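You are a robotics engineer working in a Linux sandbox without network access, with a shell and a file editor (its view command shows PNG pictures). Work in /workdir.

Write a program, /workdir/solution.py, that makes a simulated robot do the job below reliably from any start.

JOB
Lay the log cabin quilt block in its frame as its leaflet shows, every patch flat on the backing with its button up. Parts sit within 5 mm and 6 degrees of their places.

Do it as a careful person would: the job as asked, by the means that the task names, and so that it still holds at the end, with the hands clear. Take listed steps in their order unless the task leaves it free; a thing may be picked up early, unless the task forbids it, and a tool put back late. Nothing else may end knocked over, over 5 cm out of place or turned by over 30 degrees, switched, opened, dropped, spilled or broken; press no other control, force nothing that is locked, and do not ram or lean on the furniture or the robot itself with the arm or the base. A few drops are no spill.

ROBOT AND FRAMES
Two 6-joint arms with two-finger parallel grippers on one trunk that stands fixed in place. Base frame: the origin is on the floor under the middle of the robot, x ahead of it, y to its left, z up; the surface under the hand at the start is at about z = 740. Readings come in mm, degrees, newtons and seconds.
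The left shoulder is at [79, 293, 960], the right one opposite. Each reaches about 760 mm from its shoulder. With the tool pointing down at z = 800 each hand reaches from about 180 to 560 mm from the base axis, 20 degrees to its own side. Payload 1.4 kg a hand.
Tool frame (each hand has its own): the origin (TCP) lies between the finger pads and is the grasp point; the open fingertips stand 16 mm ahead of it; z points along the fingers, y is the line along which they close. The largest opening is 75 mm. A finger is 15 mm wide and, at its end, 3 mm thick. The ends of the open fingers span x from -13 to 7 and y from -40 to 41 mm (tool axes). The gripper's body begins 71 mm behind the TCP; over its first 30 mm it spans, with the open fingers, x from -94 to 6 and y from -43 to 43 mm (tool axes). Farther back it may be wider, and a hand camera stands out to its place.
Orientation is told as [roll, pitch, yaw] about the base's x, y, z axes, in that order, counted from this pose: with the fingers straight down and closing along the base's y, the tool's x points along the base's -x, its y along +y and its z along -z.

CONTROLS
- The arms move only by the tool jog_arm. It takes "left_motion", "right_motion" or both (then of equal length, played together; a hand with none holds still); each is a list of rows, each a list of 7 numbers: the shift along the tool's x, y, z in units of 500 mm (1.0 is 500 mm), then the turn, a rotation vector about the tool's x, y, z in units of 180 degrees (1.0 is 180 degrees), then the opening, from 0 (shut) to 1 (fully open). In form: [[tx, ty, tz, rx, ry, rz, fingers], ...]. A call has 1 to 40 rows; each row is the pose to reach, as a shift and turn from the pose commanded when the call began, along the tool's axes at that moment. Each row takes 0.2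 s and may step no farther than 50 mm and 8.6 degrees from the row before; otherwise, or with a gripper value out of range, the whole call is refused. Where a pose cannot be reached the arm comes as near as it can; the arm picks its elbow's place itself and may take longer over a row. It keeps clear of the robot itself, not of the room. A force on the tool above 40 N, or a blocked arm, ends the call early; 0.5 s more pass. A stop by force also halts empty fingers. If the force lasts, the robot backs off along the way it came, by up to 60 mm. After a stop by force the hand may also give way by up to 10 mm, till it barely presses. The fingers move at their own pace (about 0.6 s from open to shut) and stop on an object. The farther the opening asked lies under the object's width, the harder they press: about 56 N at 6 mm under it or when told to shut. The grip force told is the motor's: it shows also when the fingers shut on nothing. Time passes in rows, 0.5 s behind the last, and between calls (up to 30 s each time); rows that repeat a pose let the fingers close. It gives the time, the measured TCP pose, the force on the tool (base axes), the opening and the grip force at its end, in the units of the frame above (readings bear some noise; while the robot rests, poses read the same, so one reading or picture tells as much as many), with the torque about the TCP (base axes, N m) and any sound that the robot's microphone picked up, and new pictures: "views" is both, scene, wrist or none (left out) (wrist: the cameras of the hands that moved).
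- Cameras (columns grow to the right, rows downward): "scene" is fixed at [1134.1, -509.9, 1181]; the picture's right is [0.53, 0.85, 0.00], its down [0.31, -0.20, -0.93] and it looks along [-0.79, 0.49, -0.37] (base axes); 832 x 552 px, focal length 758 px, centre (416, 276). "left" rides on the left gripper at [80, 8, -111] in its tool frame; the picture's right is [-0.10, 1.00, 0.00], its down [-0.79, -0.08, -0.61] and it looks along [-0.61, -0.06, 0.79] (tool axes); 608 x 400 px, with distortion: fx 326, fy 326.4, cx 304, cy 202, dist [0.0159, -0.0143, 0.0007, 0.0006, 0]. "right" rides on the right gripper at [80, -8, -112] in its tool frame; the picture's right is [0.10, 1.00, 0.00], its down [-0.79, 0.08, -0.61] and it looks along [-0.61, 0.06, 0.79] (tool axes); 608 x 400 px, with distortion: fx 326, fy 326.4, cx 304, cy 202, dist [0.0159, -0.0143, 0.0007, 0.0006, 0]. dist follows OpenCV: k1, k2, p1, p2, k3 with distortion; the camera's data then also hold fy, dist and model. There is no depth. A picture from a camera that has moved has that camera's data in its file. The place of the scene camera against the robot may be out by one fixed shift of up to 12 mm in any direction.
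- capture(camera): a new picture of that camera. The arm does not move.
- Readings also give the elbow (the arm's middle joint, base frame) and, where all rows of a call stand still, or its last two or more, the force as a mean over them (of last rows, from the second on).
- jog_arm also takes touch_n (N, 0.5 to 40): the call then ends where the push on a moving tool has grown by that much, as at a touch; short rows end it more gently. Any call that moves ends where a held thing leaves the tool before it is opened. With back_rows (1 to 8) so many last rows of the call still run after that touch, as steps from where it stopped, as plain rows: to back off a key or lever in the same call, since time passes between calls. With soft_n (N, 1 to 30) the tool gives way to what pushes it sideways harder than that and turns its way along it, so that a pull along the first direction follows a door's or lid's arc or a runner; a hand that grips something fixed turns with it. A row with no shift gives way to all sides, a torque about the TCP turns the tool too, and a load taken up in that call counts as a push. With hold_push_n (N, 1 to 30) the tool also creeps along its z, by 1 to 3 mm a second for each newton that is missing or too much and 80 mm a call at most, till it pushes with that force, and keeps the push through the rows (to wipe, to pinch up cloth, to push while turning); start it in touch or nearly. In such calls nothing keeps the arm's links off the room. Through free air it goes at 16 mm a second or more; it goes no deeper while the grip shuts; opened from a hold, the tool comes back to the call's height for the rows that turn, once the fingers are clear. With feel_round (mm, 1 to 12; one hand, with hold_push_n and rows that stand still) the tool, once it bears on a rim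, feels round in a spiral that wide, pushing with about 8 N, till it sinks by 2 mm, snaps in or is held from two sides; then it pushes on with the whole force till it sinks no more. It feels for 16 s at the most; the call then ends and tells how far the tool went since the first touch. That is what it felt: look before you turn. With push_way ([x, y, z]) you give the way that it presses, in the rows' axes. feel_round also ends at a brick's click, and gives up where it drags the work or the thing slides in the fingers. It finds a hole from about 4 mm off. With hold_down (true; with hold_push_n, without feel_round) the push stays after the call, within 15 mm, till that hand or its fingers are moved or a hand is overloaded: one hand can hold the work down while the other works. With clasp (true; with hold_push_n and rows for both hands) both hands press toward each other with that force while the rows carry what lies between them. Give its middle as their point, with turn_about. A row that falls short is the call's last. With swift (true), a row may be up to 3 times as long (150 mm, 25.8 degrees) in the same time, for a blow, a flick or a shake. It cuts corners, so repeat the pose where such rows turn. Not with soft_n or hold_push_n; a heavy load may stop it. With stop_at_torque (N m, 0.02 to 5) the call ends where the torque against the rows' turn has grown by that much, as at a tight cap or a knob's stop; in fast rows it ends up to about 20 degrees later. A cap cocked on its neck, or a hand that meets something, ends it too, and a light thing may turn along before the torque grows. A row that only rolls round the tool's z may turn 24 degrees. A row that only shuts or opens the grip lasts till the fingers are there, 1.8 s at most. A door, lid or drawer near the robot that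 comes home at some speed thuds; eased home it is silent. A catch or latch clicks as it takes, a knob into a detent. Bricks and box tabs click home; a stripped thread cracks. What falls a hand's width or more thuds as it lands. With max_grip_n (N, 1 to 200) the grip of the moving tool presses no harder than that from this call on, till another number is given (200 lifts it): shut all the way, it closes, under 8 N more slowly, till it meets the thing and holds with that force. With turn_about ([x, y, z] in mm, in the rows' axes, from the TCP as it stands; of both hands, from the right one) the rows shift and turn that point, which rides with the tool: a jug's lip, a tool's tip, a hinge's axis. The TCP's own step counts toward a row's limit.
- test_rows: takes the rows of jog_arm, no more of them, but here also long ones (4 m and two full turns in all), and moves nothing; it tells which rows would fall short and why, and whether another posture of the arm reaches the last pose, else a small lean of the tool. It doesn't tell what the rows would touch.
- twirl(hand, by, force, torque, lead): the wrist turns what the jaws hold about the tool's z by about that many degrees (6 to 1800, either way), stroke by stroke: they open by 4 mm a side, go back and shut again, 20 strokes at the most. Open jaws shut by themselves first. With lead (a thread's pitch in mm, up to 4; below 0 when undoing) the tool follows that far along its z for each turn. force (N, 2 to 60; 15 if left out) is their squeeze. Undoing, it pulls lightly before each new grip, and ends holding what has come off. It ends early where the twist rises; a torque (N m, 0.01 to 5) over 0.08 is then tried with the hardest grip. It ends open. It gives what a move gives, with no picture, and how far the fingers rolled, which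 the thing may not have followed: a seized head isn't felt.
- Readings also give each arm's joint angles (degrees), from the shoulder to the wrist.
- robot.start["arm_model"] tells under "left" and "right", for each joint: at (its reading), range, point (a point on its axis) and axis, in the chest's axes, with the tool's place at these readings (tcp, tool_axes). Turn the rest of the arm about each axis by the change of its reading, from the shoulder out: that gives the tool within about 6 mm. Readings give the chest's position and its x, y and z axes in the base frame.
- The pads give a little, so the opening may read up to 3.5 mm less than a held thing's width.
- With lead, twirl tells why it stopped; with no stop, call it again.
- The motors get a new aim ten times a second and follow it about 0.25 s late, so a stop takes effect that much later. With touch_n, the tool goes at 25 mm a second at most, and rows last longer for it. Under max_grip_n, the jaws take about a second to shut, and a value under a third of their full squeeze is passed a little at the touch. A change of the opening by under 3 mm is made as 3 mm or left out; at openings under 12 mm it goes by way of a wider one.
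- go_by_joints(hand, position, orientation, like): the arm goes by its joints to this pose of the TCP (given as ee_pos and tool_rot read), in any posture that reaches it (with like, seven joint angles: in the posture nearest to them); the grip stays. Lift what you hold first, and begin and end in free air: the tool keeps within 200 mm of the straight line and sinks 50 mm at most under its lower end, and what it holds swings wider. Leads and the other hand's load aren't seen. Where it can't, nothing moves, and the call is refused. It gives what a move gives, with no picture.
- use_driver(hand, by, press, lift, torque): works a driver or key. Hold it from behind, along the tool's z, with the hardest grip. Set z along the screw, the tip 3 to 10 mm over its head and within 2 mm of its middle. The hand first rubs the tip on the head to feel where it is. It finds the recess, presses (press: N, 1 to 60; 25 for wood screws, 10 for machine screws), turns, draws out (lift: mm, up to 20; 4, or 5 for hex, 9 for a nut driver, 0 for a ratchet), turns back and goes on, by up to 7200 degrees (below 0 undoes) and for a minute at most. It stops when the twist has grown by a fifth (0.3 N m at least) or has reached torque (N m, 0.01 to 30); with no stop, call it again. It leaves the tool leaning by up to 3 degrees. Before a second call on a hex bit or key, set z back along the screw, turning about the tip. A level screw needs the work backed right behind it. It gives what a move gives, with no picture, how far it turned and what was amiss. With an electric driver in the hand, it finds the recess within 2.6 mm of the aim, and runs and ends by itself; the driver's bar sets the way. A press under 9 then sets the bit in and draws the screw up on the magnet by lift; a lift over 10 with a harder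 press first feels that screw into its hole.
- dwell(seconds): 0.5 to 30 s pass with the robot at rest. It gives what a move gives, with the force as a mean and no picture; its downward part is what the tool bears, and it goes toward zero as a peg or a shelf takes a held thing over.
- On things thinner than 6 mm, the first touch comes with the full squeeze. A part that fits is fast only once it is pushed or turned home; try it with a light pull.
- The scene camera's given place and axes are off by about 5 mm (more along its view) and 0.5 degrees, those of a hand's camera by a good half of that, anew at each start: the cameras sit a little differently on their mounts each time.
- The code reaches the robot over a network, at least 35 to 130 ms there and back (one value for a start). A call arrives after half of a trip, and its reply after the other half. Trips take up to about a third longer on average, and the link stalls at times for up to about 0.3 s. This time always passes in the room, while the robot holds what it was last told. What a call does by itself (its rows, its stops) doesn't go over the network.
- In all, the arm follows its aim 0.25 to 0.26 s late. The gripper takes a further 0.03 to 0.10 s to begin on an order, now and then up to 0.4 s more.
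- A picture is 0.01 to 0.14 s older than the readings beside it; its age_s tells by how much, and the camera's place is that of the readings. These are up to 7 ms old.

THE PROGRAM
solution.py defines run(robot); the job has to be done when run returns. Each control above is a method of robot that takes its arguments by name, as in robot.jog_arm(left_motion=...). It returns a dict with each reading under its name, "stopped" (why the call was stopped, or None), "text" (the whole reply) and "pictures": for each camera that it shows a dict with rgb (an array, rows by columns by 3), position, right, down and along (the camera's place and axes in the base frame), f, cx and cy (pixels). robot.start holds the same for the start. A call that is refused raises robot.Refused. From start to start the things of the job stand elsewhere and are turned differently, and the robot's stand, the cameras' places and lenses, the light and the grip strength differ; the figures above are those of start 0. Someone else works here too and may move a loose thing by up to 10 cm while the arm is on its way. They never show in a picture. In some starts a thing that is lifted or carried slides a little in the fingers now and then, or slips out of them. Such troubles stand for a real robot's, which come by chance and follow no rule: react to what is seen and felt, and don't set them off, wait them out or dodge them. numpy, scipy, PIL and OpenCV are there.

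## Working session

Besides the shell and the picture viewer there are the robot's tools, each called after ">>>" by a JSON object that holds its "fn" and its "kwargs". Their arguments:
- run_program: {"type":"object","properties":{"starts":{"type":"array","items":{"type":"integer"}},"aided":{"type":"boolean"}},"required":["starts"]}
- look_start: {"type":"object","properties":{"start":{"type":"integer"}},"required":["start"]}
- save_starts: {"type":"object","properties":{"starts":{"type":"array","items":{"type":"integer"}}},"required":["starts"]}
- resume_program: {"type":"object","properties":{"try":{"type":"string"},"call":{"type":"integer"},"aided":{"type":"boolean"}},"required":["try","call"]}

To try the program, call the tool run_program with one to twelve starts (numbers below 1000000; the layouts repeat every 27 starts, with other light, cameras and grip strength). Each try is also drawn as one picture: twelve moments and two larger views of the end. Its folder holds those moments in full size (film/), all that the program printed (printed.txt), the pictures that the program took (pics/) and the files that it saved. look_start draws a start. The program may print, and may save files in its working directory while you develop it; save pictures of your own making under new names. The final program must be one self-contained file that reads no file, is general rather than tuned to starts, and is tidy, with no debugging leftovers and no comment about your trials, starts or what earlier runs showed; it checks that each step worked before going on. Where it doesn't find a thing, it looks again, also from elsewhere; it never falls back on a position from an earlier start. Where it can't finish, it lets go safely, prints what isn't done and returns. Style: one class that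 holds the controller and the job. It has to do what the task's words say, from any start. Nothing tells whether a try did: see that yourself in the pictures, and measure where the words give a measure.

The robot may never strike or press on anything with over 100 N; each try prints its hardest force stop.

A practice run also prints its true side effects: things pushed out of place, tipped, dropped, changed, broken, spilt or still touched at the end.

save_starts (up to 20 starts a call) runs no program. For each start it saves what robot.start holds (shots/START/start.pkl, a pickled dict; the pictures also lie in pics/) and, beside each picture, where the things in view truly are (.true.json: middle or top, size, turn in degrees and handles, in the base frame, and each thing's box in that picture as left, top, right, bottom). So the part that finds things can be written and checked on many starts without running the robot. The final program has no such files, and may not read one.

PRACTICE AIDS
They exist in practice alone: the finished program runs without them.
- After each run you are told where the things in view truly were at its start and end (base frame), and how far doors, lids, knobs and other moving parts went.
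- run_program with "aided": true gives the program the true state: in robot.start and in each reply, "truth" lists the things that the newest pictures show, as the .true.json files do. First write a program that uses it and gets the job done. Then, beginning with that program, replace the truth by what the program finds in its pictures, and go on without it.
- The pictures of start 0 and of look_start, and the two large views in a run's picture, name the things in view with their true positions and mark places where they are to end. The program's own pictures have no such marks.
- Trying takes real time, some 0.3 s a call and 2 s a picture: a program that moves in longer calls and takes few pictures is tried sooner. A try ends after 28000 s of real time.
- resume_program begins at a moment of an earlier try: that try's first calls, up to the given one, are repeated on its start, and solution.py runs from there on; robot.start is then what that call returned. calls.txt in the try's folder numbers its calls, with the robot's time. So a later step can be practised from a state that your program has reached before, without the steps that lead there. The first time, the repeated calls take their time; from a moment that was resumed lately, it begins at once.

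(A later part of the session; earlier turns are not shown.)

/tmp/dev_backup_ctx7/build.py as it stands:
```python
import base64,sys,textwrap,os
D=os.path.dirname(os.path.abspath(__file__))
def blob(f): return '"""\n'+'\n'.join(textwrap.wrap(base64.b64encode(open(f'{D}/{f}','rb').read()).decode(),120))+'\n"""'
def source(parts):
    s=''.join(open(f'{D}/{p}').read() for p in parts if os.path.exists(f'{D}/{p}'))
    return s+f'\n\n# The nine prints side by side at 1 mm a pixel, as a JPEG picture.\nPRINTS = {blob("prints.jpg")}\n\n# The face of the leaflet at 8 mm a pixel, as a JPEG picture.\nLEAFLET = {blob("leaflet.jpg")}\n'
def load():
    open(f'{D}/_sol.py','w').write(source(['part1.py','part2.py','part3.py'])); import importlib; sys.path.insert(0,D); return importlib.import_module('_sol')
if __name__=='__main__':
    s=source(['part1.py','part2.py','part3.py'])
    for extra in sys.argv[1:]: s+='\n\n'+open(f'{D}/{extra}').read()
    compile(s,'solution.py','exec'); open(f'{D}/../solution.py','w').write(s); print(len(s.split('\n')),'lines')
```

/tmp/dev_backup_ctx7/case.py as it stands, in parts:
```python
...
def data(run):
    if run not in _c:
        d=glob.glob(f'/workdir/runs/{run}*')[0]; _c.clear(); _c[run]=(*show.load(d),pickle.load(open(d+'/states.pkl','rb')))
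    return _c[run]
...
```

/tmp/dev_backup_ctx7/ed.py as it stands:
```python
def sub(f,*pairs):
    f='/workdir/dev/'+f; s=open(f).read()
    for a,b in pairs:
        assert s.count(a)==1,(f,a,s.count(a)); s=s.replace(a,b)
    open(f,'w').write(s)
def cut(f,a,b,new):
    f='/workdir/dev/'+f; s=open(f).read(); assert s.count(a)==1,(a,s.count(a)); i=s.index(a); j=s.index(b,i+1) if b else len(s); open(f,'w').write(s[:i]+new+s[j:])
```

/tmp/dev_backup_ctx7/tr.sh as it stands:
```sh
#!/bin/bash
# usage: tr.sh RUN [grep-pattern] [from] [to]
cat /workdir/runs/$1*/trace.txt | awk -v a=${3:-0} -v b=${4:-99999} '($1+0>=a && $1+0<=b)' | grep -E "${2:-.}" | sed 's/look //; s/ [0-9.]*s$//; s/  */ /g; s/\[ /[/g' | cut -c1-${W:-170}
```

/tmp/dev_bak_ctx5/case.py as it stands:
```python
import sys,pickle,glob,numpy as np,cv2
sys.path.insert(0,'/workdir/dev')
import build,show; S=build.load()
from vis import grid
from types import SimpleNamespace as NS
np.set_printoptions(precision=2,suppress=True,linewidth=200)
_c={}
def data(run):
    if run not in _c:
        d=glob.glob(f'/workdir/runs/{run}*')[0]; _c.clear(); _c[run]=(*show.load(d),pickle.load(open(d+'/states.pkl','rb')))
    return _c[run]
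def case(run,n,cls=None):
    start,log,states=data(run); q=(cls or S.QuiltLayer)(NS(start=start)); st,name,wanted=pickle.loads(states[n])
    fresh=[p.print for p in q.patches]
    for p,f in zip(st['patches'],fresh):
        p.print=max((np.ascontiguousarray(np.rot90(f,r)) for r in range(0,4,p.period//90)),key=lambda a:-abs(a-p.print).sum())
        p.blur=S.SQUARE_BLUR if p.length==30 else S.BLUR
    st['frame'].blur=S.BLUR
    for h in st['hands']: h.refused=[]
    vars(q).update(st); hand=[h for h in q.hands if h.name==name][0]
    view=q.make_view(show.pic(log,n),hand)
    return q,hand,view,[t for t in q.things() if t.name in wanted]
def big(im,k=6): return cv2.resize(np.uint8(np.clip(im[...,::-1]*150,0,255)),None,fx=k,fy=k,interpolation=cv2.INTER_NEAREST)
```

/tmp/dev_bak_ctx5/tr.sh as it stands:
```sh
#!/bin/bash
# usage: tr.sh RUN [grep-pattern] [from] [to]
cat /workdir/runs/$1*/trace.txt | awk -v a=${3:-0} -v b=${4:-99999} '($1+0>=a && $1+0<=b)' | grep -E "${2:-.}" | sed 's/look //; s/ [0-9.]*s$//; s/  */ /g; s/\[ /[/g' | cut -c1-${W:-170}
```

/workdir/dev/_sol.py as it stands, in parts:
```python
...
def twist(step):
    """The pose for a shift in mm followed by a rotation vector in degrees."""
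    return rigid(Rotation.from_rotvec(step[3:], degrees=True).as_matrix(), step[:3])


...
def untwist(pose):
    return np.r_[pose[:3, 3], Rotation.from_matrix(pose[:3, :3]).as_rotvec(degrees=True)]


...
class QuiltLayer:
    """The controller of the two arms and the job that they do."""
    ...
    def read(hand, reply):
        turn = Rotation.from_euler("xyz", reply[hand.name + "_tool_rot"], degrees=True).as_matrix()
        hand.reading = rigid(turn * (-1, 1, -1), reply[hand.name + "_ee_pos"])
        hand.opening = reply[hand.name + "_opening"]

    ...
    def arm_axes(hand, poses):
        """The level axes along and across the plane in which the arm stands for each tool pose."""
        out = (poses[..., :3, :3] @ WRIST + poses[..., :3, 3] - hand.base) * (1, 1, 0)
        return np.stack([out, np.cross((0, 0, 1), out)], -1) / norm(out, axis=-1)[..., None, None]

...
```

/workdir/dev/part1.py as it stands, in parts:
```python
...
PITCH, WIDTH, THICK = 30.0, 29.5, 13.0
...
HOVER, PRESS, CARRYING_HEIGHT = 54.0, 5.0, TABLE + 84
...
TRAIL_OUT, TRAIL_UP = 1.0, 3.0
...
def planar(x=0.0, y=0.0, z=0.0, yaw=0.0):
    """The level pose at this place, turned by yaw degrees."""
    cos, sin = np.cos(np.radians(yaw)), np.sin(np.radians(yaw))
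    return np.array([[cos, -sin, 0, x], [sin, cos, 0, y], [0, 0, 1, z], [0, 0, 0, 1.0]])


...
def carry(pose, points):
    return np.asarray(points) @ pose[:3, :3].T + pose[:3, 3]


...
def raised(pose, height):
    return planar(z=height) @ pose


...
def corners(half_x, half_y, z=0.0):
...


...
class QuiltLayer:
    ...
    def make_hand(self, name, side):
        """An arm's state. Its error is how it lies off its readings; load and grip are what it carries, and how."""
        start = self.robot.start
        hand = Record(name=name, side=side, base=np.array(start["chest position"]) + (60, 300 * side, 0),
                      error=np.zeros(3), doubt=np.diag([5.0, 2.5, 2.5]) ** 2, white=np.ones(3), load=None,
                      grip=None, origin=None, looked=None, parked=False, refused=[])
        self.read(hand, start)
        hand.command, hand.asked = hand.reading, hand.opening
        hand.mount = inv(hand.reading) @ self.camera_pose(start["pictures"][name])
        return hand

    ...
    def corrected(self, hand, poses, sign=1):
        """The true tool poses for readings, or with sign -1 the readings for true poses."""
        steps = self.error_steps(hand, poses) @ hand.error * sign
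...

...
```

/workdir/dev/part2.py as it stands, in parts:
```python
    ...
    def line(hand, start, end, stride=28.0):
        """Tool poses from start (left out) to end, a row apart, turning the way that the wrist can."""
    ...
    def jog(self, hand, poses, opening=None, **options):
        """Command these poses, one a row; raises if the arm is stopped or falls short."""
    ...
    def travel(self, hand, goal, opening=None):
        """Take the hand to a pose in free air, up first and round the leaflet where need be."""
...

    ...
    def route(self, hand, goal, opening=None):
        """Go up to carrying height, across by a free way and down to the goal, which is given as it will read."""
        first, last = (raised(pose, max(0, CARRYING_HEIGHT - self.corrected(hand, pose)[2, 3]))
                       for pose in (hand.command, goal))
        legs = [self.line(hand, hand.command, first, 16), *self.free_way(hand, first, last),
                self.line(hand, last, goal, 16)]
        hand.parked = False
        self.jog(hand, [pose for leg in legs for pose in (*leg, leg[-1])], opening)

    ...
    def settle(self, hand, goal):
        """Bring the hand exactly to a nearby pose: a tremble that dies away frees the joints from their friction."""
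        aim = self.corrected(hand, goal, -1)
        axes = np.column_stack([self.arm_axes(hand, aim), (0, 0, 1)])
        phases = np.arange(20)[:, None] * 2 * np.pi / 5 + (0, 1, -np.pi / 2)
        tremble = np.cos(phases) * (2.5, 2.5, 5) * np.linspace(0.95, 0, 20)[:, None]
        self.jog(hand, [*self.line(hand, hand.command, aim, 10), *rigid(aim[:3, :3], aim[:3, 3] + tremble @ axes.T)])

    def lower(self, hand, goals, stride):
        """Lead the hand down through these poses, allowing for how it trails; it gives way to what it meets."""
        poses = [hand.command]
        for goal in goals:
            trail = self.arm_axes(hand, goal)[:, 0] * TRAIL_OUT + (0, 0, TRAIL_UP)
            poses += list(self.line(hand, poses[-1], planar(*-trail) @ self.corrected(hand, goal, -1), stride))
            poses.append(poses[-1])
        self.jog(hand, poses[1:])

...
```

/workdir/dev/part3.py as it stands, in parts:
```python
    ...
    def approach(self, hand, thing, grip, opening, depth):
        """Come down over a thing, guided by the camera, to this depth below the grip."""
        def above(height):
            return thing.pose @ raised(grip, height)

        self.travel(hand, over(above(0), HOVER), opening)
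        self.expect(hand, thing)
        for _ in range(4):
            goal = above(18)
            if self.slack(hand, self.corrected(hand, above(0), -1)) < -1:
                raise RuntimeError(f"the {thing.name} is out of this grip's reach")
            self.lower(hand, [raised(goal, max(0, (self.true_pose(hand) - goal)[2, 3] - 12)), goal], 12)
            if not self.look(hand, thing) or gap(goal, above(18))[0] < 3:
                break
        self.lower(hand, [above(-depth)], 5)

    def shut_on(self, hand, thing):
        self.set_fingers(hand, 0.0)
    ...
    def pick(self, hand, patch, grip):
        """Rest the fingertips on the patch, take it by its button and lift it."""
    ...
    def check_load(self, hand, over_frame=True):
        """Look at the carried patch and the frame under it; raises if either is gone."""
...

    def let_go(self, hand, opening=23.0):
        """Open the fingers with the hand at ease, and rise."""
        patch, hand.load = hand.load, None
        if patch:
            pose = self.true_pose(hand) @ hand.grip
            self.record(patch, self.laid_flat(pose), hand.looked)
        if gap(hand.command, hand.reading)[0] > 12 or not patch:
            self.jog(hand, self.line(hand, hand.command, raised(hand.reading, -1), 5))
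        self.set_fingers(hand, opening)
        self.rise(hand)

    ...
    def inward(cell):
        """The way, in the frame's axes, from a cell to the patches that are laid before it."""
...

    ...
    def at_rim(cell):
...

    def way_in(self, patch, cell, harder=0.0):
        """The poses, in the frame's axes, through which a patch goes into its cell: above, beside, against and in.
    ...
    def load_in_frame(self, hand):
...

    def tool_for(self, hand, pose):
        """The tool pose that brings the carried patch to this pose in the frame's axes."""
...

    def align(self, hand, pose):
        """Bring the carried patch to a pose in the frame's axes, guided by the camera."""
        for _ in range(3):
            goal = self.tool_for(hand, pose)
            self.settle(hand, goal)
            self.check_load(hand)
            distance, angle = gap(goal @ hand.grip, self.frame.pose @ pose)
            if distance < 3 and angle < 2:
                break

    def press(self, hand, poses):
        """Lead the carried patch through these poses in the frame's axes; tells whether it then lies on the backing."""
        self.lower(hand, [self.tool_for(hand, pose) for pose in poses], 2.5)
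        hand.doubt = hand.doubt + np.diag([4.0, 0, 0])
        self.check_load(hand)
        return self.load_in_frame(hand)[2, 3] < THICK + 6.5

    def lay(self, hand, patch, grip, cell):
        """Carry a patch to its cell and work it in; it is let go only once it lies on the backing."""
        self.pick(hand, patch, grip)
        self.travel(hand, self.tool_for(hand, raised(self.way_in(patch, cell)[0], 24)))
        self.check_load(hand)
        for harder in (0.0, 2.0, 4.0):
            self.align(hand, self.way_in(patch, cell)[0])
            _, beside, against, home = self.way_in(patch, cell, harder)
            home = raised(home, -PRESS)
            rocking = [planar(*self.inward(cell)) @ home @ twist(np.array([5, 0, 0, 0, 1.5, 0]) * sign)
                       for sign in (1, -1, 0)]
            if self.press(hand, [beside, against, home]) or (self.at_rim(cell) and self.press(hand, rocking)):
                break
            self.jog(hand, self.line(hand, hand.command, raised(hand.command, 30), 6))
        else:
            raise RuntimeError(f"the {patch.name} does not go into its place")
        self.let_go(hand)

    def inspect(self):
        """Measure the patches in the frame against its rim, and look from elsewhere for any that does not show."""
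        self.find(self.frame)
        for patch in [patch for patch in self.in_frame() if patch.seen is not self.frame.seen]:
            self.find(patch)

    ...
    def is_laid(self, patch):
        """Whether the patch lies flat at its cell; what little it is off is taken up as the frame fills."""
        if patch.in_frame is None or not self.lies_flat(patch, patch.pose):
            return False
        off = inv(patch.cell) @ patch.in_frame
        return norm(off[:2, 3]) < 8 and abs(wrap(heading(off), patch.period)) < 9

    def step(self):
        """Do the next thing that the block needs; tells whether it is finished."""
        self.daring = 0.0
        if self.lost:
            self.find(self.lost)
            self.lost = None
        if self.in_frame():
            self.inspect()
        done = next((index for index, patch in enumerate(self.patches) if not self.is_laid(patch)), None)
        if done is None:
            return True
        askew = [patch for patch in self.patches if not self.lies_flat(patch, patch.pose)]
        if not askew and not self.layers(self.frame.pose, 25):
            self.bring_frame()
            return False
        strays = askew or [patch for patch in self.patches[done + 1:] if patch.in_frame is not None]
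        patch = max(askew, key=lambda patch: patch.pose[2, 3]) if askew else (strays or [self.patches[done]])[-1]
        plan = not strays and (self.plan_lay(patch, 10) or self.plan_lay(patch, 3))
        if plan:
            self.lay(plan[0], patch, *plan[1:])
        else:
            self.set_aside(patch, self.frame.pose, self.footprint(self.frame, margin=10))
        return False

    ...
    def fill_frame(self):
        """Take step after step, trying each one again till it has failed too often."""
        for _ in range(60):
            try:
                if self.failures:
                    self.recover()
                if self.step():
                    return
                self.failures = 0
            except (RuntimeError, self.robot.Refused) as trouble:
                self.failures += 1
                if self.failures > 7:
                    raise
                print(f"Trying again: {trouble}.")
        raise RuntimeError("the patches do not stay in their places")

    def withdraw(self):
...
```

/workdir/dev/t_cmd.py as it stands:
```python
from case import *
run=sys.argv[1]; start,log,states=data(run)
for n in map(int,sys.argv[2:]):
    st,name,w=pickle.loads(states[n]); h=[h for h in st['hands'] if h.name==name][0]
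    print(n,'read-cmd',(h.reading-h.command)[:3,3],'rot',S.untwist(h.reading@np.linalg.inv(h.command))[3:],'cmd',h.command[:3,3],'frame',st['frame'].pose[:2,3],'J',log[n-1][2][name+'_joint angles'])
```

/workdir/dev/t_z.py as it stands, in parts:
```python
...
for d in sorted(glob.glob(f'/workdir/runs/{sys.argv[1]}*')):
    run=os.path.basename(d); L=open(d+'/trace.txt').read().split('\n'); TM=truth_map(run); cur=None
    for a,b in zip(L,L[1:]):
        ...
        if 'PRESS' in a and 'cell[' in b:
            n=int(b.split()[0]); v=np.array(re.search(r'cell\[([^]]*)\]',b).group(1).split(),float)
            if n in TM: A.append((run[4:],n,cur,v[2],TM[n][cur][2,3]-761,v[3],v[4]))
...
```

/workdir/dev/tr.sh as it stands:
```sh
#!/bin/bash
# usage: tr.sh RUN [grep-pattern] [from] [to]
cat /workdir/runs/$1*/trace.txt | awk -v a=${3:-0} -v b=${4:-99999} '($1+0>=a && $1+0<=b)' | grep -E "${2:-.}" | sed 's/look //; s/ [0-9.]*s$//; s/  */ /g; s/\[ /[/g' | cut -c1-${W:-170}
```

View /workdir/dev/t.png

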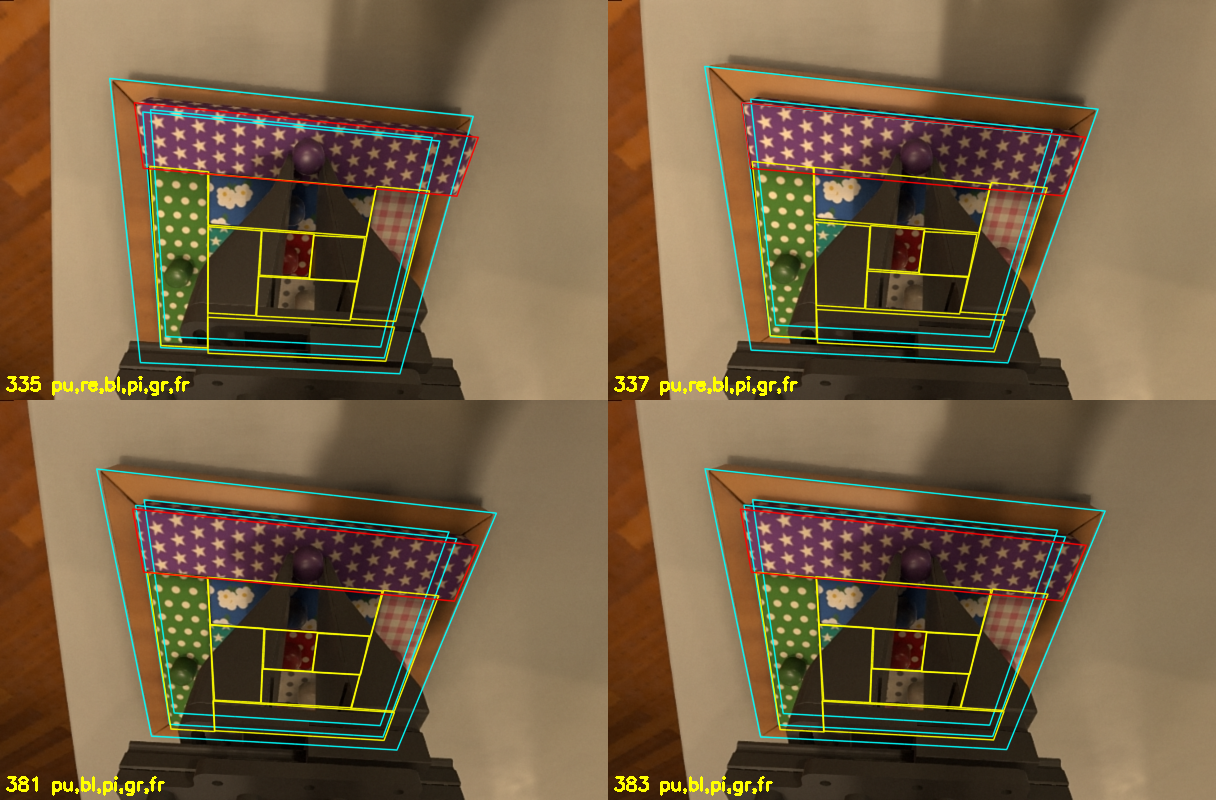

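```bash
cd /workdir/dev; cat > t_off.py <<'EOF'
from case import *
import re,os
allr=[]
for d in sorted(glob.glob('/workdir/runs/03[12]_*')):
    if not os.path.exists(d+'/trace.txt'): continue
    L=open(d+'/trace.txt').read().split('\n'); states=pickle.load(open(d+'/states.pkl','rb')); R=[]
    ns=sorted(states)
    for i,l in enumerate(L):
        if 'PRESS' in l and 'cell[' in L[i-1]:
            c=np.array(re.search(r'cell\[([^]]*)\]',L[i-1]).group(1).split(),float)
            if c[2]<14: continue
            n=int(l.split()[0]); st,name,w=pickle.loads(states[n]); h=[h for h in st['hands'] if h.name==name][0]
            A=S.QuiltLayer.arm_axes(h,h.command); o=(h.reading-h.command)[:3,3]; r=S.untwist(h.reading@np.linalg.inv(h.command))[3:]
            m=ns[ns.index(n)+1]; st2=pickle.loads(states[m])[0]; h2=[x for x in st2['hands'] if x.name==name][0]; o2=(h2.reading-h2.command)[:3,3]
            R.append((*(o@A),o[2],*(r@A),r[2],*(o2@A),np.linalg.norm(h.command[:2,3]-h.base[:2]),h.side))
    R=np.array(R); allr.append(R)
    print(d[-4:],len(R),'out %.1f+-%.1f across %.1f+-%.1f max %.1f  z %.1f roll %.2f+-%.2f  r %.0f'%(R[:,0].mean(),R[:,0].std(),R[:,1].mean(),R[:,1].std(),abs(R[:,1]).max(),R[:,2].mean(),R[:,3].mean(),R[:,3].std(),R[:,8].mean()))
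R=np.vstack([r[:12] for r in allr]); print('corr across/roll',np.polyfit(R[:,3],R[:,1],1),np.corrcoef(R[:,3],R[:,1])[0,1],'after press vs before',np.polyfit(R[:,1],R[:,7],1),np.corrcoef(R[:,1],R[:,7])[0,1])
EOF
python t_off.py
```

```text
1015 9 out -0.6+-0.4 across -0.3+-0.7 max 1.6  z -0.8 roll -0.13+-0.22  r 447
1017 9 out -1.3+-0.8 across -0.4+-0.7 max 1.3  z -1.7 roll -0.09+-0.27  r 471
1019 9 out -0.5+-0.6 across -0.3+-0.7 max 1.9  z -0.3 roll -0.02+-0.25  r 380
1020 9 out -0.4+-0.8 across 0.6+-0.7 max 1.7  z -0.3 roll 0.15+-0.16  r 457
1021 9 out -0.3+-0.7 across 0.0+-0.5 max 0.9  z -1.0 roll 0.19+-0.16  r 360
1023 9 out -0.2+-0.4 across 0.5+-0.6 max 1.2  z -0.1 roll 0.18+-0.24  r 359
1024 10 out -0.2+-0.6 across 0.4+-0.5 max 1.2  z -0.9 roll 0.16+-0.18  r 300
1025 10 out -0.6+-0.3 across 0.3+-0.5 max 1.2  z -0.9 roll 0.19+-0.27  r 297
1026 9 out -0.2+-0.6 across 0.3+-0.6 max 1.2  z -0.7 roll -0.08+-0.19  r 405
1035 11 out -0.3+-0.5 across -0.1+-0.5 max 1.0  z -1.1 roll 0.02+-0.17  r 447
1039 9 out -1.0+-0.7 across 0.2+-0.5 max 1.0  z -0.5 roll 0.11+-0.21  r 435
1041 14 out -1.2+-0.9 across 2.0+-1.0 max 3.3  z -1.3 roll 0.56+-0.33  r 304
2002 9 out -0.1+-0.7 across -0.7+-0.5 max 1.6  z -0.1 roll 0.01+-0.18  r 452
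2004 9 out -0.5+-0.5 across 0.4+-0.3 max 0.9  z -1.3 roll 0.14+-0.16  r 438
2006 9 out -0.8+-0.6 across 0.6+-0.7 max 1.6  z -0.8 roll 0.08+-0.25  r 410
2007 9 out -0.2+-0.8 across -0.3+-0.5 max 1.3  z -0.9 roll -0.07+-0.16  r 475
2009 17 out -0.4+-0.5 across 0.4+-0.5 max 1.3  z -0.6 roll -0.01+-0.14  r 423
2010 9 out 0.6+-0.6 across 0.1+-0.7 max 1.3  z -0.1 roll 0.12+-0.14  r 329
2012 9 out -0.8+-0.6 across 0.0+-0.7 max 1.2  z -0.6 roll 0.16+-0.14  r 382
2013 65 out -1.5+-0.6 across 4.4+-0.9 max 6.0  z 2.0 roll 0.70+-0.24  r 255
2015 9 out -0.3+-0.8 across -0.4+-0.8 max 1.8  z -0.4 roll 0.04+-0.22  r 444
2021 9 out -0.3+-0.7 across 0.0+-0.4 max 0.8  z -0.7 roll -0.01+-0.16  r 430
2023 10 out 0.0+-0.4 across -0.3+-0.8 max 1.7  z -0.8 roll -0.08+-0.30  r 452
corr across/roll [3.35 0.  ] 0.7876877890410039 after press vs before [ 0.63 -0.15] 0.45381245535723064
```

```bash
cd /workdir/dev; python - <<'EOF'
import glob,re,os,numpy as np
Ln=dict(red=30,yellow=30,white=60,teal=60,blue=90,pink=90,cream=120,green=120,purple=150); H=[]
for d in sorted(glob.glob('/workdir/runs/03[012]_*/trace.txt')):
    L=open(d).read().split('\n')
    for i,l in enumerate(L):
        if ' LAY ' in l: p=l.split()[2]
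        if 'PRESS' in l and 'cell[' in L[i+1]:
            c=np.array(re.search(r'cell\[([^]]*)\]',L[i+1]).group(1).split(),float)
            H.append((c[2],c[2]+abs(np.radians(c[4]))*Ln[p]/2,d[-14:-10],p,l.split()[0]))
e=np.array([h[1] for h in H]); print(np.histogram(e,np.arange(-3,14))[0]); print([ (round(h[0],1),round(h[1],1),*h[2:]) for h in H if 4<h[1]<9])
EOF
./tr.sh 032_start2009 'LAY|ASIDE|FAIL|PLACE' | cut -c1-24 | sed 's/ patch.*//' | tr '\n' ';'; echo; ./tr.sh 032_start2009 'block' 170 300 | cut -c1-230
```

```text
[  0   1  24 104  83  68   7   1   0   0   0   0  29 101  10   4]
[(np.float64(4.3), np.float64(4.4), '1018', 'white', '134')]
22 PLACE [465. -195.] 35;22 ASIDE teal;54 ASIDE red;70 LAY red;89 LAY yellow;107 LAY white;125 LAY teal;143 LAY blue;161 LAY pink;179 LAY cream;206 ASIDE cream;222 ASIDE pink;239 ASIDE blue;255 ASIDE teal;271 ASIDE white;287 ASIDE yellow;303 LAY red;321 LAY yellow;339 LAY white;357 LAY teal;375 LAY blue;393 LAY pink;411 LAY cream;431 LAY green;449 ASIDE purple;469 LAY purple;
179 block re[1.4 -3.4 -0.6] ye[1.1 -3.9 -1.2] wh[2.3 -4.3 -0.7] te[-0.6 -3.9 -1.2] bl[-0.4 -3.8 -0.5] pi[0.8 -3.6 -0.7] 
206 block re[-7.2 -3.4 0.5] ye[-7.6 -3.7 0.3] wh[-7.4 -2.6 1.3] te[-7.3 -4. 1. ] bl[-7.4 -4.1 0.5] pi[-0.2 -3.4 1. ] cr[-7.3 -2.2 1.4] 
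222 block re[-8.9 -3.3 1.1] ye[-9.6 -3.6 1.6] wh[-9.3 -2. 2.1] te[-8.4 -3.8 1.8] bl[-8.9 -4.2 1.4] pi[-11.3 -3.4 1.8] 
239 block re[-8.8 -3.6 1.2] ye[-9.6 -4.2 1.4] wh[-9. -2.4 1.9] te[-8.4 -4. 1.9] bl[-8.8 -4.5 1.3] 
255 block re[-8.6 -3.4 1.2] ye[-9.5 -4. 1.7] wh[-8.9 -2.4 1.8] te[-4.7 -2.6 1.8] 
271 block re[-10. -1.1 2.3] ye[-10.6 -1.9 2.5] wh[-10. 0.2 2.5] 
287 block re[-14.4 -0.5 1.5] ye[-15.2 -1. 1.2] 
```

```bash
cd /workdir/dev; ./tr.sh 032_start2009 . 179 207 | grep -v block | sed 's/ op[0-9.]*//' | cut -c1-140; python - <<'EOF'
from case import *
start,log,states=data('032_start2009')
for n in range(196,206):
    name,kw,r=log[n-1]; rows=kw.get('right_motion') or kw.get('left_motion'); print(n,len(rows),np.array(rows[-1][:3])*500,round(rows[-1][6]*75),r['right_ee_pos'],r['right_tool_rot'],r['right_opening'])
EOF
python t_cmd.py 032_start2009 193 195 197 200 202 2>&1 | cut -c1-110
```

```text
179 r [420 -190 872] e[2. -2.3 3.5] re,ye,wh,te,bl,pi,fr frame[459.5 -191.9] 33.4
179 LAY cream patch right tilt 10 yaw 90
181 r [412 19 822] e[-1.4 -2.9 4. ] wh,pi,cr,pu,fr cream patch@[-0.3 -4.5 69.7]
183 r [423 15 788] e[-1.3 -2.8 4. ] cr,pu cream patch@[4.1 -2.1 34.6]
187 r [415 12 823] e[-2.1 -2.7 4. ] cr,wh,te,pi,pu,fr held[2. -1. 18.7] 
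189 r [496 -139 820] e[-0.4 -2.4 4.2] cr,wh,te,pi,fr held[2.1 -1. 18.6] cell[0.4 7. 40.8 -6.2 -0.2 -0.5]
191 r [504 -144 798] e[-0.1 -2.3 4.2] cr,ye,wh,te,pi,fr held[2.1 -1. 18.6] cell[4.7 -1.8 18.6 -6.7 -0.1 0.1]
191 PRESS 3
193 r [505 -143 789] e[1.3 -2.3 4.1] cr,re,ye,wh,te,pi,fr held[2. -1. 18.6] cell[4.6 -1.7 9.3 -1.5 0.1 0.2]
193 PRESS 3
195 r [505 -144 789] e[1.6 -2.3 4.1] cr,re,ye,wh,te,pi,fr held[2. -1. 18.5] cell[4.3 -1.8 9.3 -2.2 -0.1 0.2]
198 r [502 -146 792] e[-0.1 -2.3 4.1] cr,re,ye,wh,te,pi,fr held[2. -1. 18.4] cell[5.9 -3.2 13.1 -6.2 -0.2 -1.5]
200 r [499 -146 796] e[-0.1 -2.3 4.2] cr,re,ye,wh,te,pi,fr held[2. -1. 18.4] cell[3.8 -2.7 16.8 -7. -0.3 -0. ]
200 PRESS 3
202 r [494 -148 779] e[0.3 -2.2 4.3] cr,re,ye,wh,te,pi,fr held[2. -1. 18.4] cell[1.3 -3.4 -0.5 -0.5 -0.1 -0.7]
206 r [425 -190 867] e[2.3 -2.1 3.5] re,ye,wh,te,bl,pi,cr,fr frame[458.3 -192.1] 33.1
206 ASIDE cream patch
196 6 [ -7.68   0.83 -28.99] 0 [497.1, -146.1, 794.5] [2.3, -14.4, 34.3] 12.4
197 22 [-5.3  -0.63  2.12] 0 [501.6, -145.7, 796.6] [2.0, -20.6, 34.0] 12.4
198 1 [0. 0. 0.] 0 [501.6, -145.7, 796.6] [2.0, -20.6, 34.0] 12.4
199 21 [ 3.68  1.7  -3.18] 0 [499.1, -145.8, 800.7] [1.7, -21.2, 35.6] 12.4
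200 1 [-0. -0.  0.] 0 [499.1, -145.8, 800.7] [1.7, -21.2, 35.6] 12.4
201 20 [16.65  0.48 25.66] 0 [494.5, -147.9, 781.2] [1.5, -15.0, 35.6] 12.4
202 1 [-0.  0. -0.] 0 [494.5, -147.9, 781.2] [1.5, -15.0, 35.6] 12.4
203 4 [-0.  0. -0.] 23 [494.7, -147.6, 781.2] [1.7, -14.8, 35.6] 23.4
204 5 [ -9.23   1.03 -66.82] 23 [485.8, -151.8, 833.8] [2.0, -14.2, 35.3] 23.6
205 10 [ 64.97   6.07 -39.6 ] 75 [425.4, -189.7, 861.5] [2.5, 5.6, 16.1] 75.0
193 read-cmd [ 4.9   3.48 17.92] rot [ 0.81 -1.2  -0.07] cmd [ 500.3  -146.48  772.48] frame [ 461.47 -189.88]
195 read-cmd [ 5.96  3.79 18.89] rot [ 1.09 -1.16  0.14] cmd [ 499.34 -147.29  771.11] frame [ 461.15 -189.93]
Traceback (most recent call last):
  File "/workdir/dev/t_cmd.py", line 4, in <module>
    st,name,w=pickle.loads(states[n]); h=[h for h in st['hands'] if h.name==name][0]
                           ~~~~~~^^^
KeyError: 197
```

```bash
cd /workdir/dev; cat > t_off2.py <<'EOF'
from case import *
import os
R=[]
for d in sorted(glob.glob('/workdir/runs/03[12]_*')):
    if not os.path.exists(d+'/trace.txt'): continue
    start,log=show.load(d); states=pickle.load(open(d+'/states.pkl','rb'))
    for n in sorted(states):
        st,name,w=pickle.loads(states[n]); h=[h for h in st['hands'] if h.name==name][0]
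        if h.load or len(w)!=1 or 'patch' not in w[0] or n+2>len(log): continue
        k1=log[n][1].get(name+'_motion'); k2=log[n+1][1].get(name+'_motion')
        if not(k1 and k2 and k2[-1][6]==0 and k1[-1][6]>0): continue
        A=S.QuiltLayer.arm_axes(h,h.command); o=(h.reading-h.command)[:3,3]@A
        cmd=h.command@S.twist(np.array(k1[-1][:6])*([500]*3+[180]*3)); o2=(np.array(log[n][2][name+'_ee_pos'])-cmd[:3,3])@A
        mv=(cmd-h.command)[:3,3]@A; op=log[n+1][2][name+'_opening']
        R.append((*o,*o2,*mv,op))
        if not 8<op<19: print(d[-4:],n,w,'before',o,'after',o2,'move',mv,'open',op,'r',round(np.linalg.norm(cmd[:2,3]-h.base[:2])))
R=np.array(R); print(len(R),'before',R[:,:2].mean(0),R[:,:2].std(0),'after',R[:,2:4].mean(0),R[:,2:4].std(0),abs(R[:,2:4]).max(0))
for k in (0,1): print(np.linalg.lstsq(np.c_[R[:,k],R[:,4+k],np.ones(len(R))],R[:,2+k],rcond=None)[0])
print(np.percentile(abs(R[:,3]),[50,90,99]),np.percentile(abs(R[:,2]-1),[50,90,99]))
EOF
python t_off2.py; ./tr.sh 032_start2013 . 235 241 | cut -c1-130;  ./tr.sh 032_start2023 . | grep -B3 'missed' | cut -c1-130
```

```text
2013 239 ['blue patch'] before [1.66 4.69] after [3.65 4.48] move [0. 0.] open 0.0 r 362
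2023 33 ['pink patch'] before [0.59 0.29] after [1.95 0.73] move [0. 0.] open 0.0 r 459
371 before [0.92 0.45] [1.   1.86] after [1.55 0.51] [0.93 1.92] [5.09 7.25]
[ 0.54 -0.21  1.01]
[ 0.94 -0.32  0.12]
[1.06 3.06 5.87] [0.76 1.65 2.89]
235 r [350 -249 866] e[2.5 -0.3 2. ] op74.5 re,ye,wh,te,fr frame[360. -261.2] 6.2
235 block re[-4.7 3.5 0.6] ye[-4.3 2.7 1.5] wh[-3.7 5.8 0.2] te[-2.3 3.5 0.8] 
235 LAY blue patch right tilt 10 yaw -120
237 r [227 43 827] e[-0. -1.3 1.7] op23.8 bl,cr blue patch@[22.8 -0.1 78.2]
239 r [190 41 793] e[-0.5 -1.4 2. ] op23.8 cr blue patch@[-8.9 -4.8 39.1]
241 FAIL RuntimeError: the fingers missed the blue patch ['lay', 'lay', 'pick', 'shut_on']
241 RECOVER
29 ASIDE pink patch
31 r [283 100 824] e[2.1 -2.6 1.1] op24.1 pi,gr pink patch@[5.3 -7.6 71.2]
33 r [289 98 788] e[1.8 -2.6 1.2] op24.1 gr pink patch@[2.3 -1.2 35.1]
35 FAIL RuntimeError: the fingers missed the pink patch ['bring_frame', 'set_aside', 'set_aside', 'pick', 'shut_on']
```

```bash
cd /workdir/dev && python - <<'EOF'
from ed import *
sub('part1.py',('''                      grip=None, origin=None, looked=None, parked=False, refused=[])''','''                      grip=None, origin=None, looked=None, parked=False, refused=[], drift=np.zeros(3))'''))
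sub('part2.py',('''        hand.parked = False
''','''        hand.parked, hand.drift = False, np.zeros(3)
'''),
('''        aim = self.corrected(hand, goal, -1)
        axes = np''','''        aim = planar(*-hand.drift) @ self.corrected(hand, goal, -1)
        axes = np'''),
('''aim[:3, 3] + tremble @ axes.T)])

''','''aim[:3, 3] + tremble @ axes.T)])
        self.note_drift(hand)

    def note_drift(self, hand):
        """Note how far the hand rests beside its command; friction keeps it there on its way down."""
        across = self.arm_axes(hand, hand.command)[:, 1]
        hand.drift = across * (across @ (hand.reading - hand.command)[:3, 3])

'''),
('''TRAIL_OUT + (0, 0, TRAIL_UP)
''','''TRAIL_OUT + (0, 0, TRAIL_UP) + hand.drift
'''))
sub('part3.py',('''                break
        self.lower(hand, [above(-depth)], 5)
''','''                break
        self.note_drift(hand)
        self.lower(hand, [above(-depth)], 5)
'''),
('''        for _ in range(3):
            goal = self.tool_for(hand, pose)
            self.settle(hand, goal)
''','''        for _ in range(4):
            goal, drift = self.tool_for(hand, pose), hand.drift
            self.settle(hand, goal)
'''),
('''            if distance < 3 and angle < 2:
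''','''            if distance < 3 and angle < 2 and norm(hand.drift - drift) < 1.5:
'''),
('''        return self.load_in_frame(hand)[2, 3] < THICK + 6.5
''','''        ends = carry(self.load_in_frame(hand), corners(hand.load.half, 0))
        return ends[:, 2].max() < THICK + 6.8
'''),
('''        return norm(off[:2, 3]) < 8 and abs''','''        return abs(off[:2, 3]).max() < 9 and abs'''),
('''        raise RuntimeError("the patches do not stay in their places")
''','''        self.inspect()
        raise RuntimeError("the patches do not stay in their places")
'''))
cut('part3.py','    def lay(self','    def inspect','''    def lay(self, hand, patch, grip, cell):
        """Carry a patch to its cell and work it in; it is let go only once it lies on the backing."""
        self.pick(hand, patch, grip)
        aim = cell
        for harder in (0.0, 2.0, 4.0):
            self.travel(hand, self.tool_for(hand, raised(self.way_in(patch, aim)[0], 24)))
            self.check_load(hand)
            self.align(hand, self.way_in(patch, aim)[0])
            _, beside, against, home = self.way_in(patch, aim, harder)
            home = raised(home, -PRESS)
            rocking = [planar(*self.inward(cell)) @ home @ twist(np.array([5, 0, 0, 0, 1.5, 0]) * sign)
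                       for sign in (1, -1, 0)]
            if self.press(hand, [beside, against, home]) or (self.at_rim(cell) and self.press(hand, rocking)):
                return self.let_go(hand)
            # The next attempt allows for how far along its length the strip came down off its aim.
            miss = (inv(home) @ self.load_in_frame(hand))[0, 3] * self.at_rim(cell)
            aim = cell @ planar(x=-np.clip(0.8 * miss, -4, 4))
            self.relax(hand)
        raise RuntimeError(f"the {patch.name} does not go into its place")

''')
sub('part3.py',('''            self.jog(hand, self.line(hand, hand.command, raised(hand.reading, -1), 5))
''','''            self.relax(hand)
'''),('''    def let_go(self, hand''','''    def relax(self, hand):
        """Stop pushing: command the pose that the hand has got to."""
        self.jog(hand, self.line(hand, hand.command, raised(hand.reading, -1), 5))

    def let_go(self, hand'''))
EOF
sed -i 's/for h in st\[.hands.\]: h.refused=\[\]/for h in st["hands"]: h.refused=[]; h.drift=getattr(h,"drift",np.zeros(3))/' case.py
awk 'length>120{print FILENAME": "FNR": "length}' part[123].py; cd .. && python dev/build.py debug.py; python -c "print([(s,s%27) for s in (2013,2040,2067,2009,2036,2028,2055)])"
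```

```text
1823 lines
[(2013, 15), (2040, 15), (2067, 15), (2009, 11), (2036, 11), (2028, 3), (2055, 3)]
```

>>> {"fn": "run_program", "kwargs": {"starts": [2013,2040,2067,2009,2036,2028,2055]}}

```text
start 2013: the program ran to its end; ended at 1037 s after 414 calls; force stops 1, the hardest at 43 N; side effects: none; picture: runs/033_start2013/film.png
truly, at the start (base frame, mm): quilt block frame middle [578.0, -105.0, 749.0], turned 99.0 degrees; square patch middle [547.0, 31.0, 753.0], turned 164.0 degrees; square patch middle [465.0, 105.0, 753.0], turned 123.0 degrees; strip patch middle [180.0, 152.0, 753.0], turned -123.0 degrees; strip patch middle [284.0, -123.0, 753.0], turned 162.0 degrees; strip patch middle [199.0, 23.0, 753.0], turned -137.0 degrees; strip patch middle [370.0, -99.0, 753.0], turned 26.0 degrees; strip patch middle [294.0, -14.0, 753.0], turned 1.0 degrees; strip patch middle [343.0, 64.0, 753.0], turned 1.0 degrees; strip patch middle [339.0, -208.0, 753.0], turned -83.0 degrees; quilt block leaflet middle [491.0, 270.0, 873.0], turned 1.0 degrees
truly, at the end (base frame, mm): quilt block frame middle [364.0, -262.0, 749.0], turned 100.0 degrees; square patch middle [365.0, -261.0, 761.0], turned 100.0 degrees; square patch middle [360.0, -232.0, 761.0], turned -80.0 degrees; strip patch middle [392.0, -242.0, 761.0], turned -170.0 degrees; strip patch middle [385.0, -289.0, 761.0], turned 100.0 degrees; strip patch middle [336.0, -266.0, 761.0], turned -171.0 degrees; strip patch middle [355.0, -202.0, 761.0], turned 99.0 degrees; strip patch middle [421.0, -237.0, 761.0], turned 10.0 degrees; strip patch middle [389.0, -318.0, 761.0], turned 100.0 degrees; strip patch middle [306.0, -272.0, 761.0], turned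 9.0 degrees; quilt block leaflet middle [491.0, 270.0, 873.0], turned 1.0 degrees
Trying again: the red patch is out of this grip's reach.
Trying again: the right arm fell short (out of reach).
Trying again: the right arm fell short (out of reach).
Trying again: the right arm fell short (stopped in row 4 (right hand): the force on the tool passed its limit at 43 N (the readings are from after the stop); the commanded pose is now the measured one).
Trying again: the purple patch does not go into its place.
The block is laid.
414 calls 1012 s

start 2040: the program ran to its end; ended at 504 s after 186 calls; force stops 0; side effects: none; picture: runs/033_start2040/film.png
truly, at the start (base frame, mm): quilt block frame middle [578.0, -105.0, 749.0], turned 99.0 degrees; square patch middle [547.0, 31.0, 753.0], turned 164.0 degrees; square patch middle [465.0, 105.0, 753.0], turned 123.0 degrees; strip patch middle [180.0, 152.0, 753.0], turned -123.0 degrees; strip patch middle [284.0, -123.0, 753.0], turned 162.0 degrees; strip patch middle [199.0, 23.0, 753.0], turned -137.0 degrees; strip patch middle [370.0, -99.0, 753.0], turned 26.0 degrees; strip patch middle [294.0, -14.0, 753.0], turned 1.0 degrees; strip patch middle [343.0, 64.0, 753.0], turned 1.0 degrees; strip patch middle [339.0, -208.0, 753.0], turned -83.0 degrees; quilt block leaflet middle [491.0, 270.0, 873.0], turned 1.0 degrees
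truly, at the end (base frame, mm): quilt block frame middle [360.0, -265.0, 749.0], turned 99.0 degrees; square patch middle [360.0, -266.0, 761.0], turned -81.0 degrees; square patch middle [354.0, -235.0, 761.0], turned 99.0 degrees; strip patch middle [180.0, 152.0, 753.0], turned -123.0 degrees; strip patch middle [284.0, -123.0, 753.0], turned 162.0 degrees; strip patch middle [199.0, 23.0, 753.0], turned -137.0 degrees; strip patch middle [405.0, 16.0, 753.0], turned 3.0 degrees; strip patch middle [294.0, -14.0, 753.0], turned 1.0 degrees; strip patch middle [343.0, 64.0, 753.0], turned 1.0 degrees; strip patch middle [642.0, -307.0, 753.0], turned -58.0 degrees; quilt block leaflet middle [491.0, 270.0, 873.0], turned 1.0 degrees
Trying again: the left arm fell short (out of reach).
Trying again: the white patch is out of this grip's reach.
Trying again: the white patch was not where expected.
Trying again: the right arm fell short (out of reach).
Trying again: the left arm fell short (out of reach).
Trying again: the white patch was not where expected.
Trying again: the right arm fell short (out of reach).
Not done: the white patch was not where expected. Not in place when last seen: white patch, teal patch, blue patch, pink patch, cream patch, green patch, purple patch.
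186 calls 456 s

start 2067: the program ran to its end; ended at 759 s after 309 calls; force stops 0; side effects: none; picture: runs/033_start2067/film.png
truly, at the start (base frame, mm): quilt block frame middle [578.0, -105.0, 749.0], turned 99.0 degrees; square patch middle [547.0, 31.0, 753.0], turned 164.0 degrees; square patch middle [465.0, 105.0, 753.0], turned 123.0 degrees; strip patch middle [180.0, 152.0, 753.0], turned -123.0 degrees; strip patch middle [284.0, -123.0, 753.0], turned 162.0 degrees; strip patch middle [199.0, 23.0, 753.0], turned -137.0 degrees; strip patch middle [370.0, -99.0, 753.0], turned 26.0 degrees; strip patch middle [294.0, -14.0, 753.0], turned 1.0 degrees; strip patch middle [343.0, 64.0, 753.0], turned 1.0 degrees; strip patch middle [339.0, -208.0, 753.0], turned -83.0 degrees; quilt block leaflet middle [491.0, 270.0, 873.0], turned 1.0 degrees
truly, at the end (base frame, mm): quilt block frame middle [364.0, -264.0, 749.0], turned 99.0 degrees; square patch middle [364.0, -263.0, 761.0], turned 99.0 degrees; square patch middle [359.0, -234.0, 761.0], turned 9.0 degrees; strip patch middle [391.0, -244.0, 761.0], turned 9.0 degrees; strip patch middle [383.0, -290.0, 761.0], turned 99.0 degrees; strip patch middle [335.0, -268.0, 761.0], turned -171.0 degrees; strip patch middle [355.0, -204.0, 761.0], turned 99.0 degrees; strip patch middle [421.0, -238.0, 761.0], turned 9.0 degrees; strip patch middle [389.0, -319.0, 761.0], turned 99.0 degrees; strip patch middle [306.0, -272.0, 761.0], turned -171.0 degrees; quilt block leaflet middle [491.0, 270.0, 873.0], turned 1.0 degrees
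The block is laid.
309 calls 760 s

start 2009: the program ran to its end; ended at 795 s after 328 calls; force stops 0; side effects: none; picture: runs/033_start2009/film.png
truly, at the start (base frame, mm): quilt block frame middle [709.0, -20.0, 749.0], turned 111.0 degrees; square patch middle [683.0, 152.0, 753.0], turned 153.0 degrees; square patch middle [304.0, -172.0, 753.0], turned -132.0 degrees; strip patch middle [344.0, -33.0, 753.0], turned -127.0 degrees; strip patch middle [416.0, -187.0, 753.0], turned 89.0 degrees; strip patch middle [325.0, 62.0, 753.0], turned 65.0 degrees; strip patch middle [515.0, 19.0, 753.0], turned -64.0 degrees; strip patch middle [428.0, 3.0, 753.0], turned -3.0 degrees; strip patch middle [319.0, 197.0, 753.0], turned -33.0 degrees; strip patch middle [472.0, 113.0, 753.0], turned -96.0 degrees; quilt block leaflet middle [629.0, 294.0, 873.0], turned 3.0 degrees
truly, at the end (base frame, mm): quilt block frame middle [477.0, -179.0, 749.0], turned 124.0 degrees; square patch middle [477.0, -178.0, 761.0], turned -56.0 degrees; square patch middle [460.0, -154.0, 761.0], turned 124.0 degrees; strip patch middle [493.0, -149.0, 761.0], turned -146.0 degrees; strip patch middle [506.0, -194.0, 761.0], turned 124.0 degrees; strip patch middle [452.0, -194.0, 761.0], turned 34.0 degrees; strip patch middle [443.0, -128.0, 761.0], turned 124.0 degrees; strip patch middle [518.0, -132.0, 761.0], turned 34.0 degrees; strip patch middle [523.0, -218.0, 761.0], turned -56.0 degrees; strip patch middle [428.0, -212.0, 761.0], turned 34.0 degrees; quilt block leaflet middle [629.0, 294.0, 873.0], turned 3.0 degrees
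Trying again: the purple patch slipped from the fingers.
Trying again: the purple patch is out of this grip's reach.
Trying again: the purple patch slipped from the fingers.
Trying again: the purple patch is out of this grip's reach.
The block is laid.
328 calls 751 s

start 2036: the program ran to its end; ended at 769 s after 321 calls; force stops 0; side effects: none; picture: runs/033_start2036/film.png
truly, at the start (base frame, mm): quilt block frame middle [709.0, -20.0, 749.0], turned 111.0 degrees; square patch middle [683.0, 152.0, 753.0], turned 153.0 degrees; square patch middle [304.0, -172.0, 753.0], turned -132.0 degrees; strip patch middle [344.0, -33.0, 753.0], turned -127.0 degrees; strip patch middle [416.0, -187.0, 753.0], turned 89.0 degrees; strip patch middle [325.0, 62.0, 753.0], turned 65.0 degrees; strip patch middle [515.0, 19.0, 753.0], turned -64.0 degrees; strip patch middle [428.0, 3.0, 753.0], turned -3.0 degrees; strip patch middle [319.0, 197.0, 753.0], turned -33.0 degrees; strip patch middle [472.0, 113.0, 753.0], turned -96.0 degrees; quilt block leaflet middle [629.0, 294.0, 873.0], turned 3.0 degrees
truly, at the end (base frame, mm): quilt block frame middle [442.0, -210.0, 749.0], turned 110.0 degrees; square patch middle [442.0, -209.0, 761.0], turned 20.0 degrees; square patch middle [432.0, -182.0, 761.0], turned 110.0 degrees; strip patch middle [465.0, -185.0, 761.0], turned -160.0 degrees; strip patch middle [466.0, -232.0, 761.0], turned 110.0 degrees; strip patch middle [415.0, -221.0, 761.0], turned 20.0 degrees; strip patch middle [422.0, -153.0, 761.0], turned -70.0 degrees; strip patch middle [493.0, -175.0, 761.0], turned 20.0 degrees; strip patch middle [478.0, -261.0, 761.0], turned -70.0 degrees; strip patch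 middle [386.0, -230.0, 761.0], turned 20.0 degrees; quilt block leaflet middle [629.0, 294.0, 873.0], turned 3.0 degrees
Trying again: the red patch slipped from the fingers.
The block is laid.
321 calls 746 s

start 2028: the program ran to its end; ended at 629 s after 271 calls; force stops 0; side effects: none; picture: runs/033_start2028/film.png
truly, at the start (base frame, mm): quilt block frame middle [645.0, -30.0, 749.0], turned -146.0 degrees; square patch middle [381.0, 4.0, 753.0], turned -107.0 degrees; square patch middle [198.0, 178.0, 753.0], turned 37.0 degrees; strip patch middle [354.0, -247.0, 753.0], turned -40.0 degrees; strip patch middle [267.0, 8.0, 753.0], turned 97.0 degrees; strip patch middle [357.0, 95.0, 753.0], turned -19.0 degrees; strip patch middle [259.0, 111.0, 753.0], turned -176.0 degrees; strip patch middle [456.0, 71.0, 753.0], turned -22.0 degrees; quilt block leaflet middle [423.0, -98.0, 897.0], turned -176.0 degrees
truly, at the end (base frame, mm): quilt block frame middle [463.0, 209.0, 749.0], turned -147.0 degrees; square patch middle [463.0, 209.0, 761.0], turned -57.0 degrees; square patch middle [447.0, 234.0, 761.0], turned -57.0 degrees; strip patch middle [479.0, 238.0, 761.0], turned -147.0 degrees; strip patch middle [491.0, 193.0, 761.0], turned 123.0 degrees; strip patch middle [438.0, 194.0, 761.0], turned 33.0 degrees; strip patch middle [430.0, 260.0, 761.0], turned -57.0 degrees; strip patch middle [504.0, 255.0, 761.0], turned -147.0 degrees; strip patch middle [508.0, 168.0, 761.0], turned -57.0 degrees; strip patch middle [412.0, 177.0, 761.0], turned 33.0 degrees; quilt block leaflet middle [424.0, -120.0, 873.0], turned -173.0 degrees
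The block is laid.
271 calls 782 s

start 2055: the simulator could not run this start; take another
```

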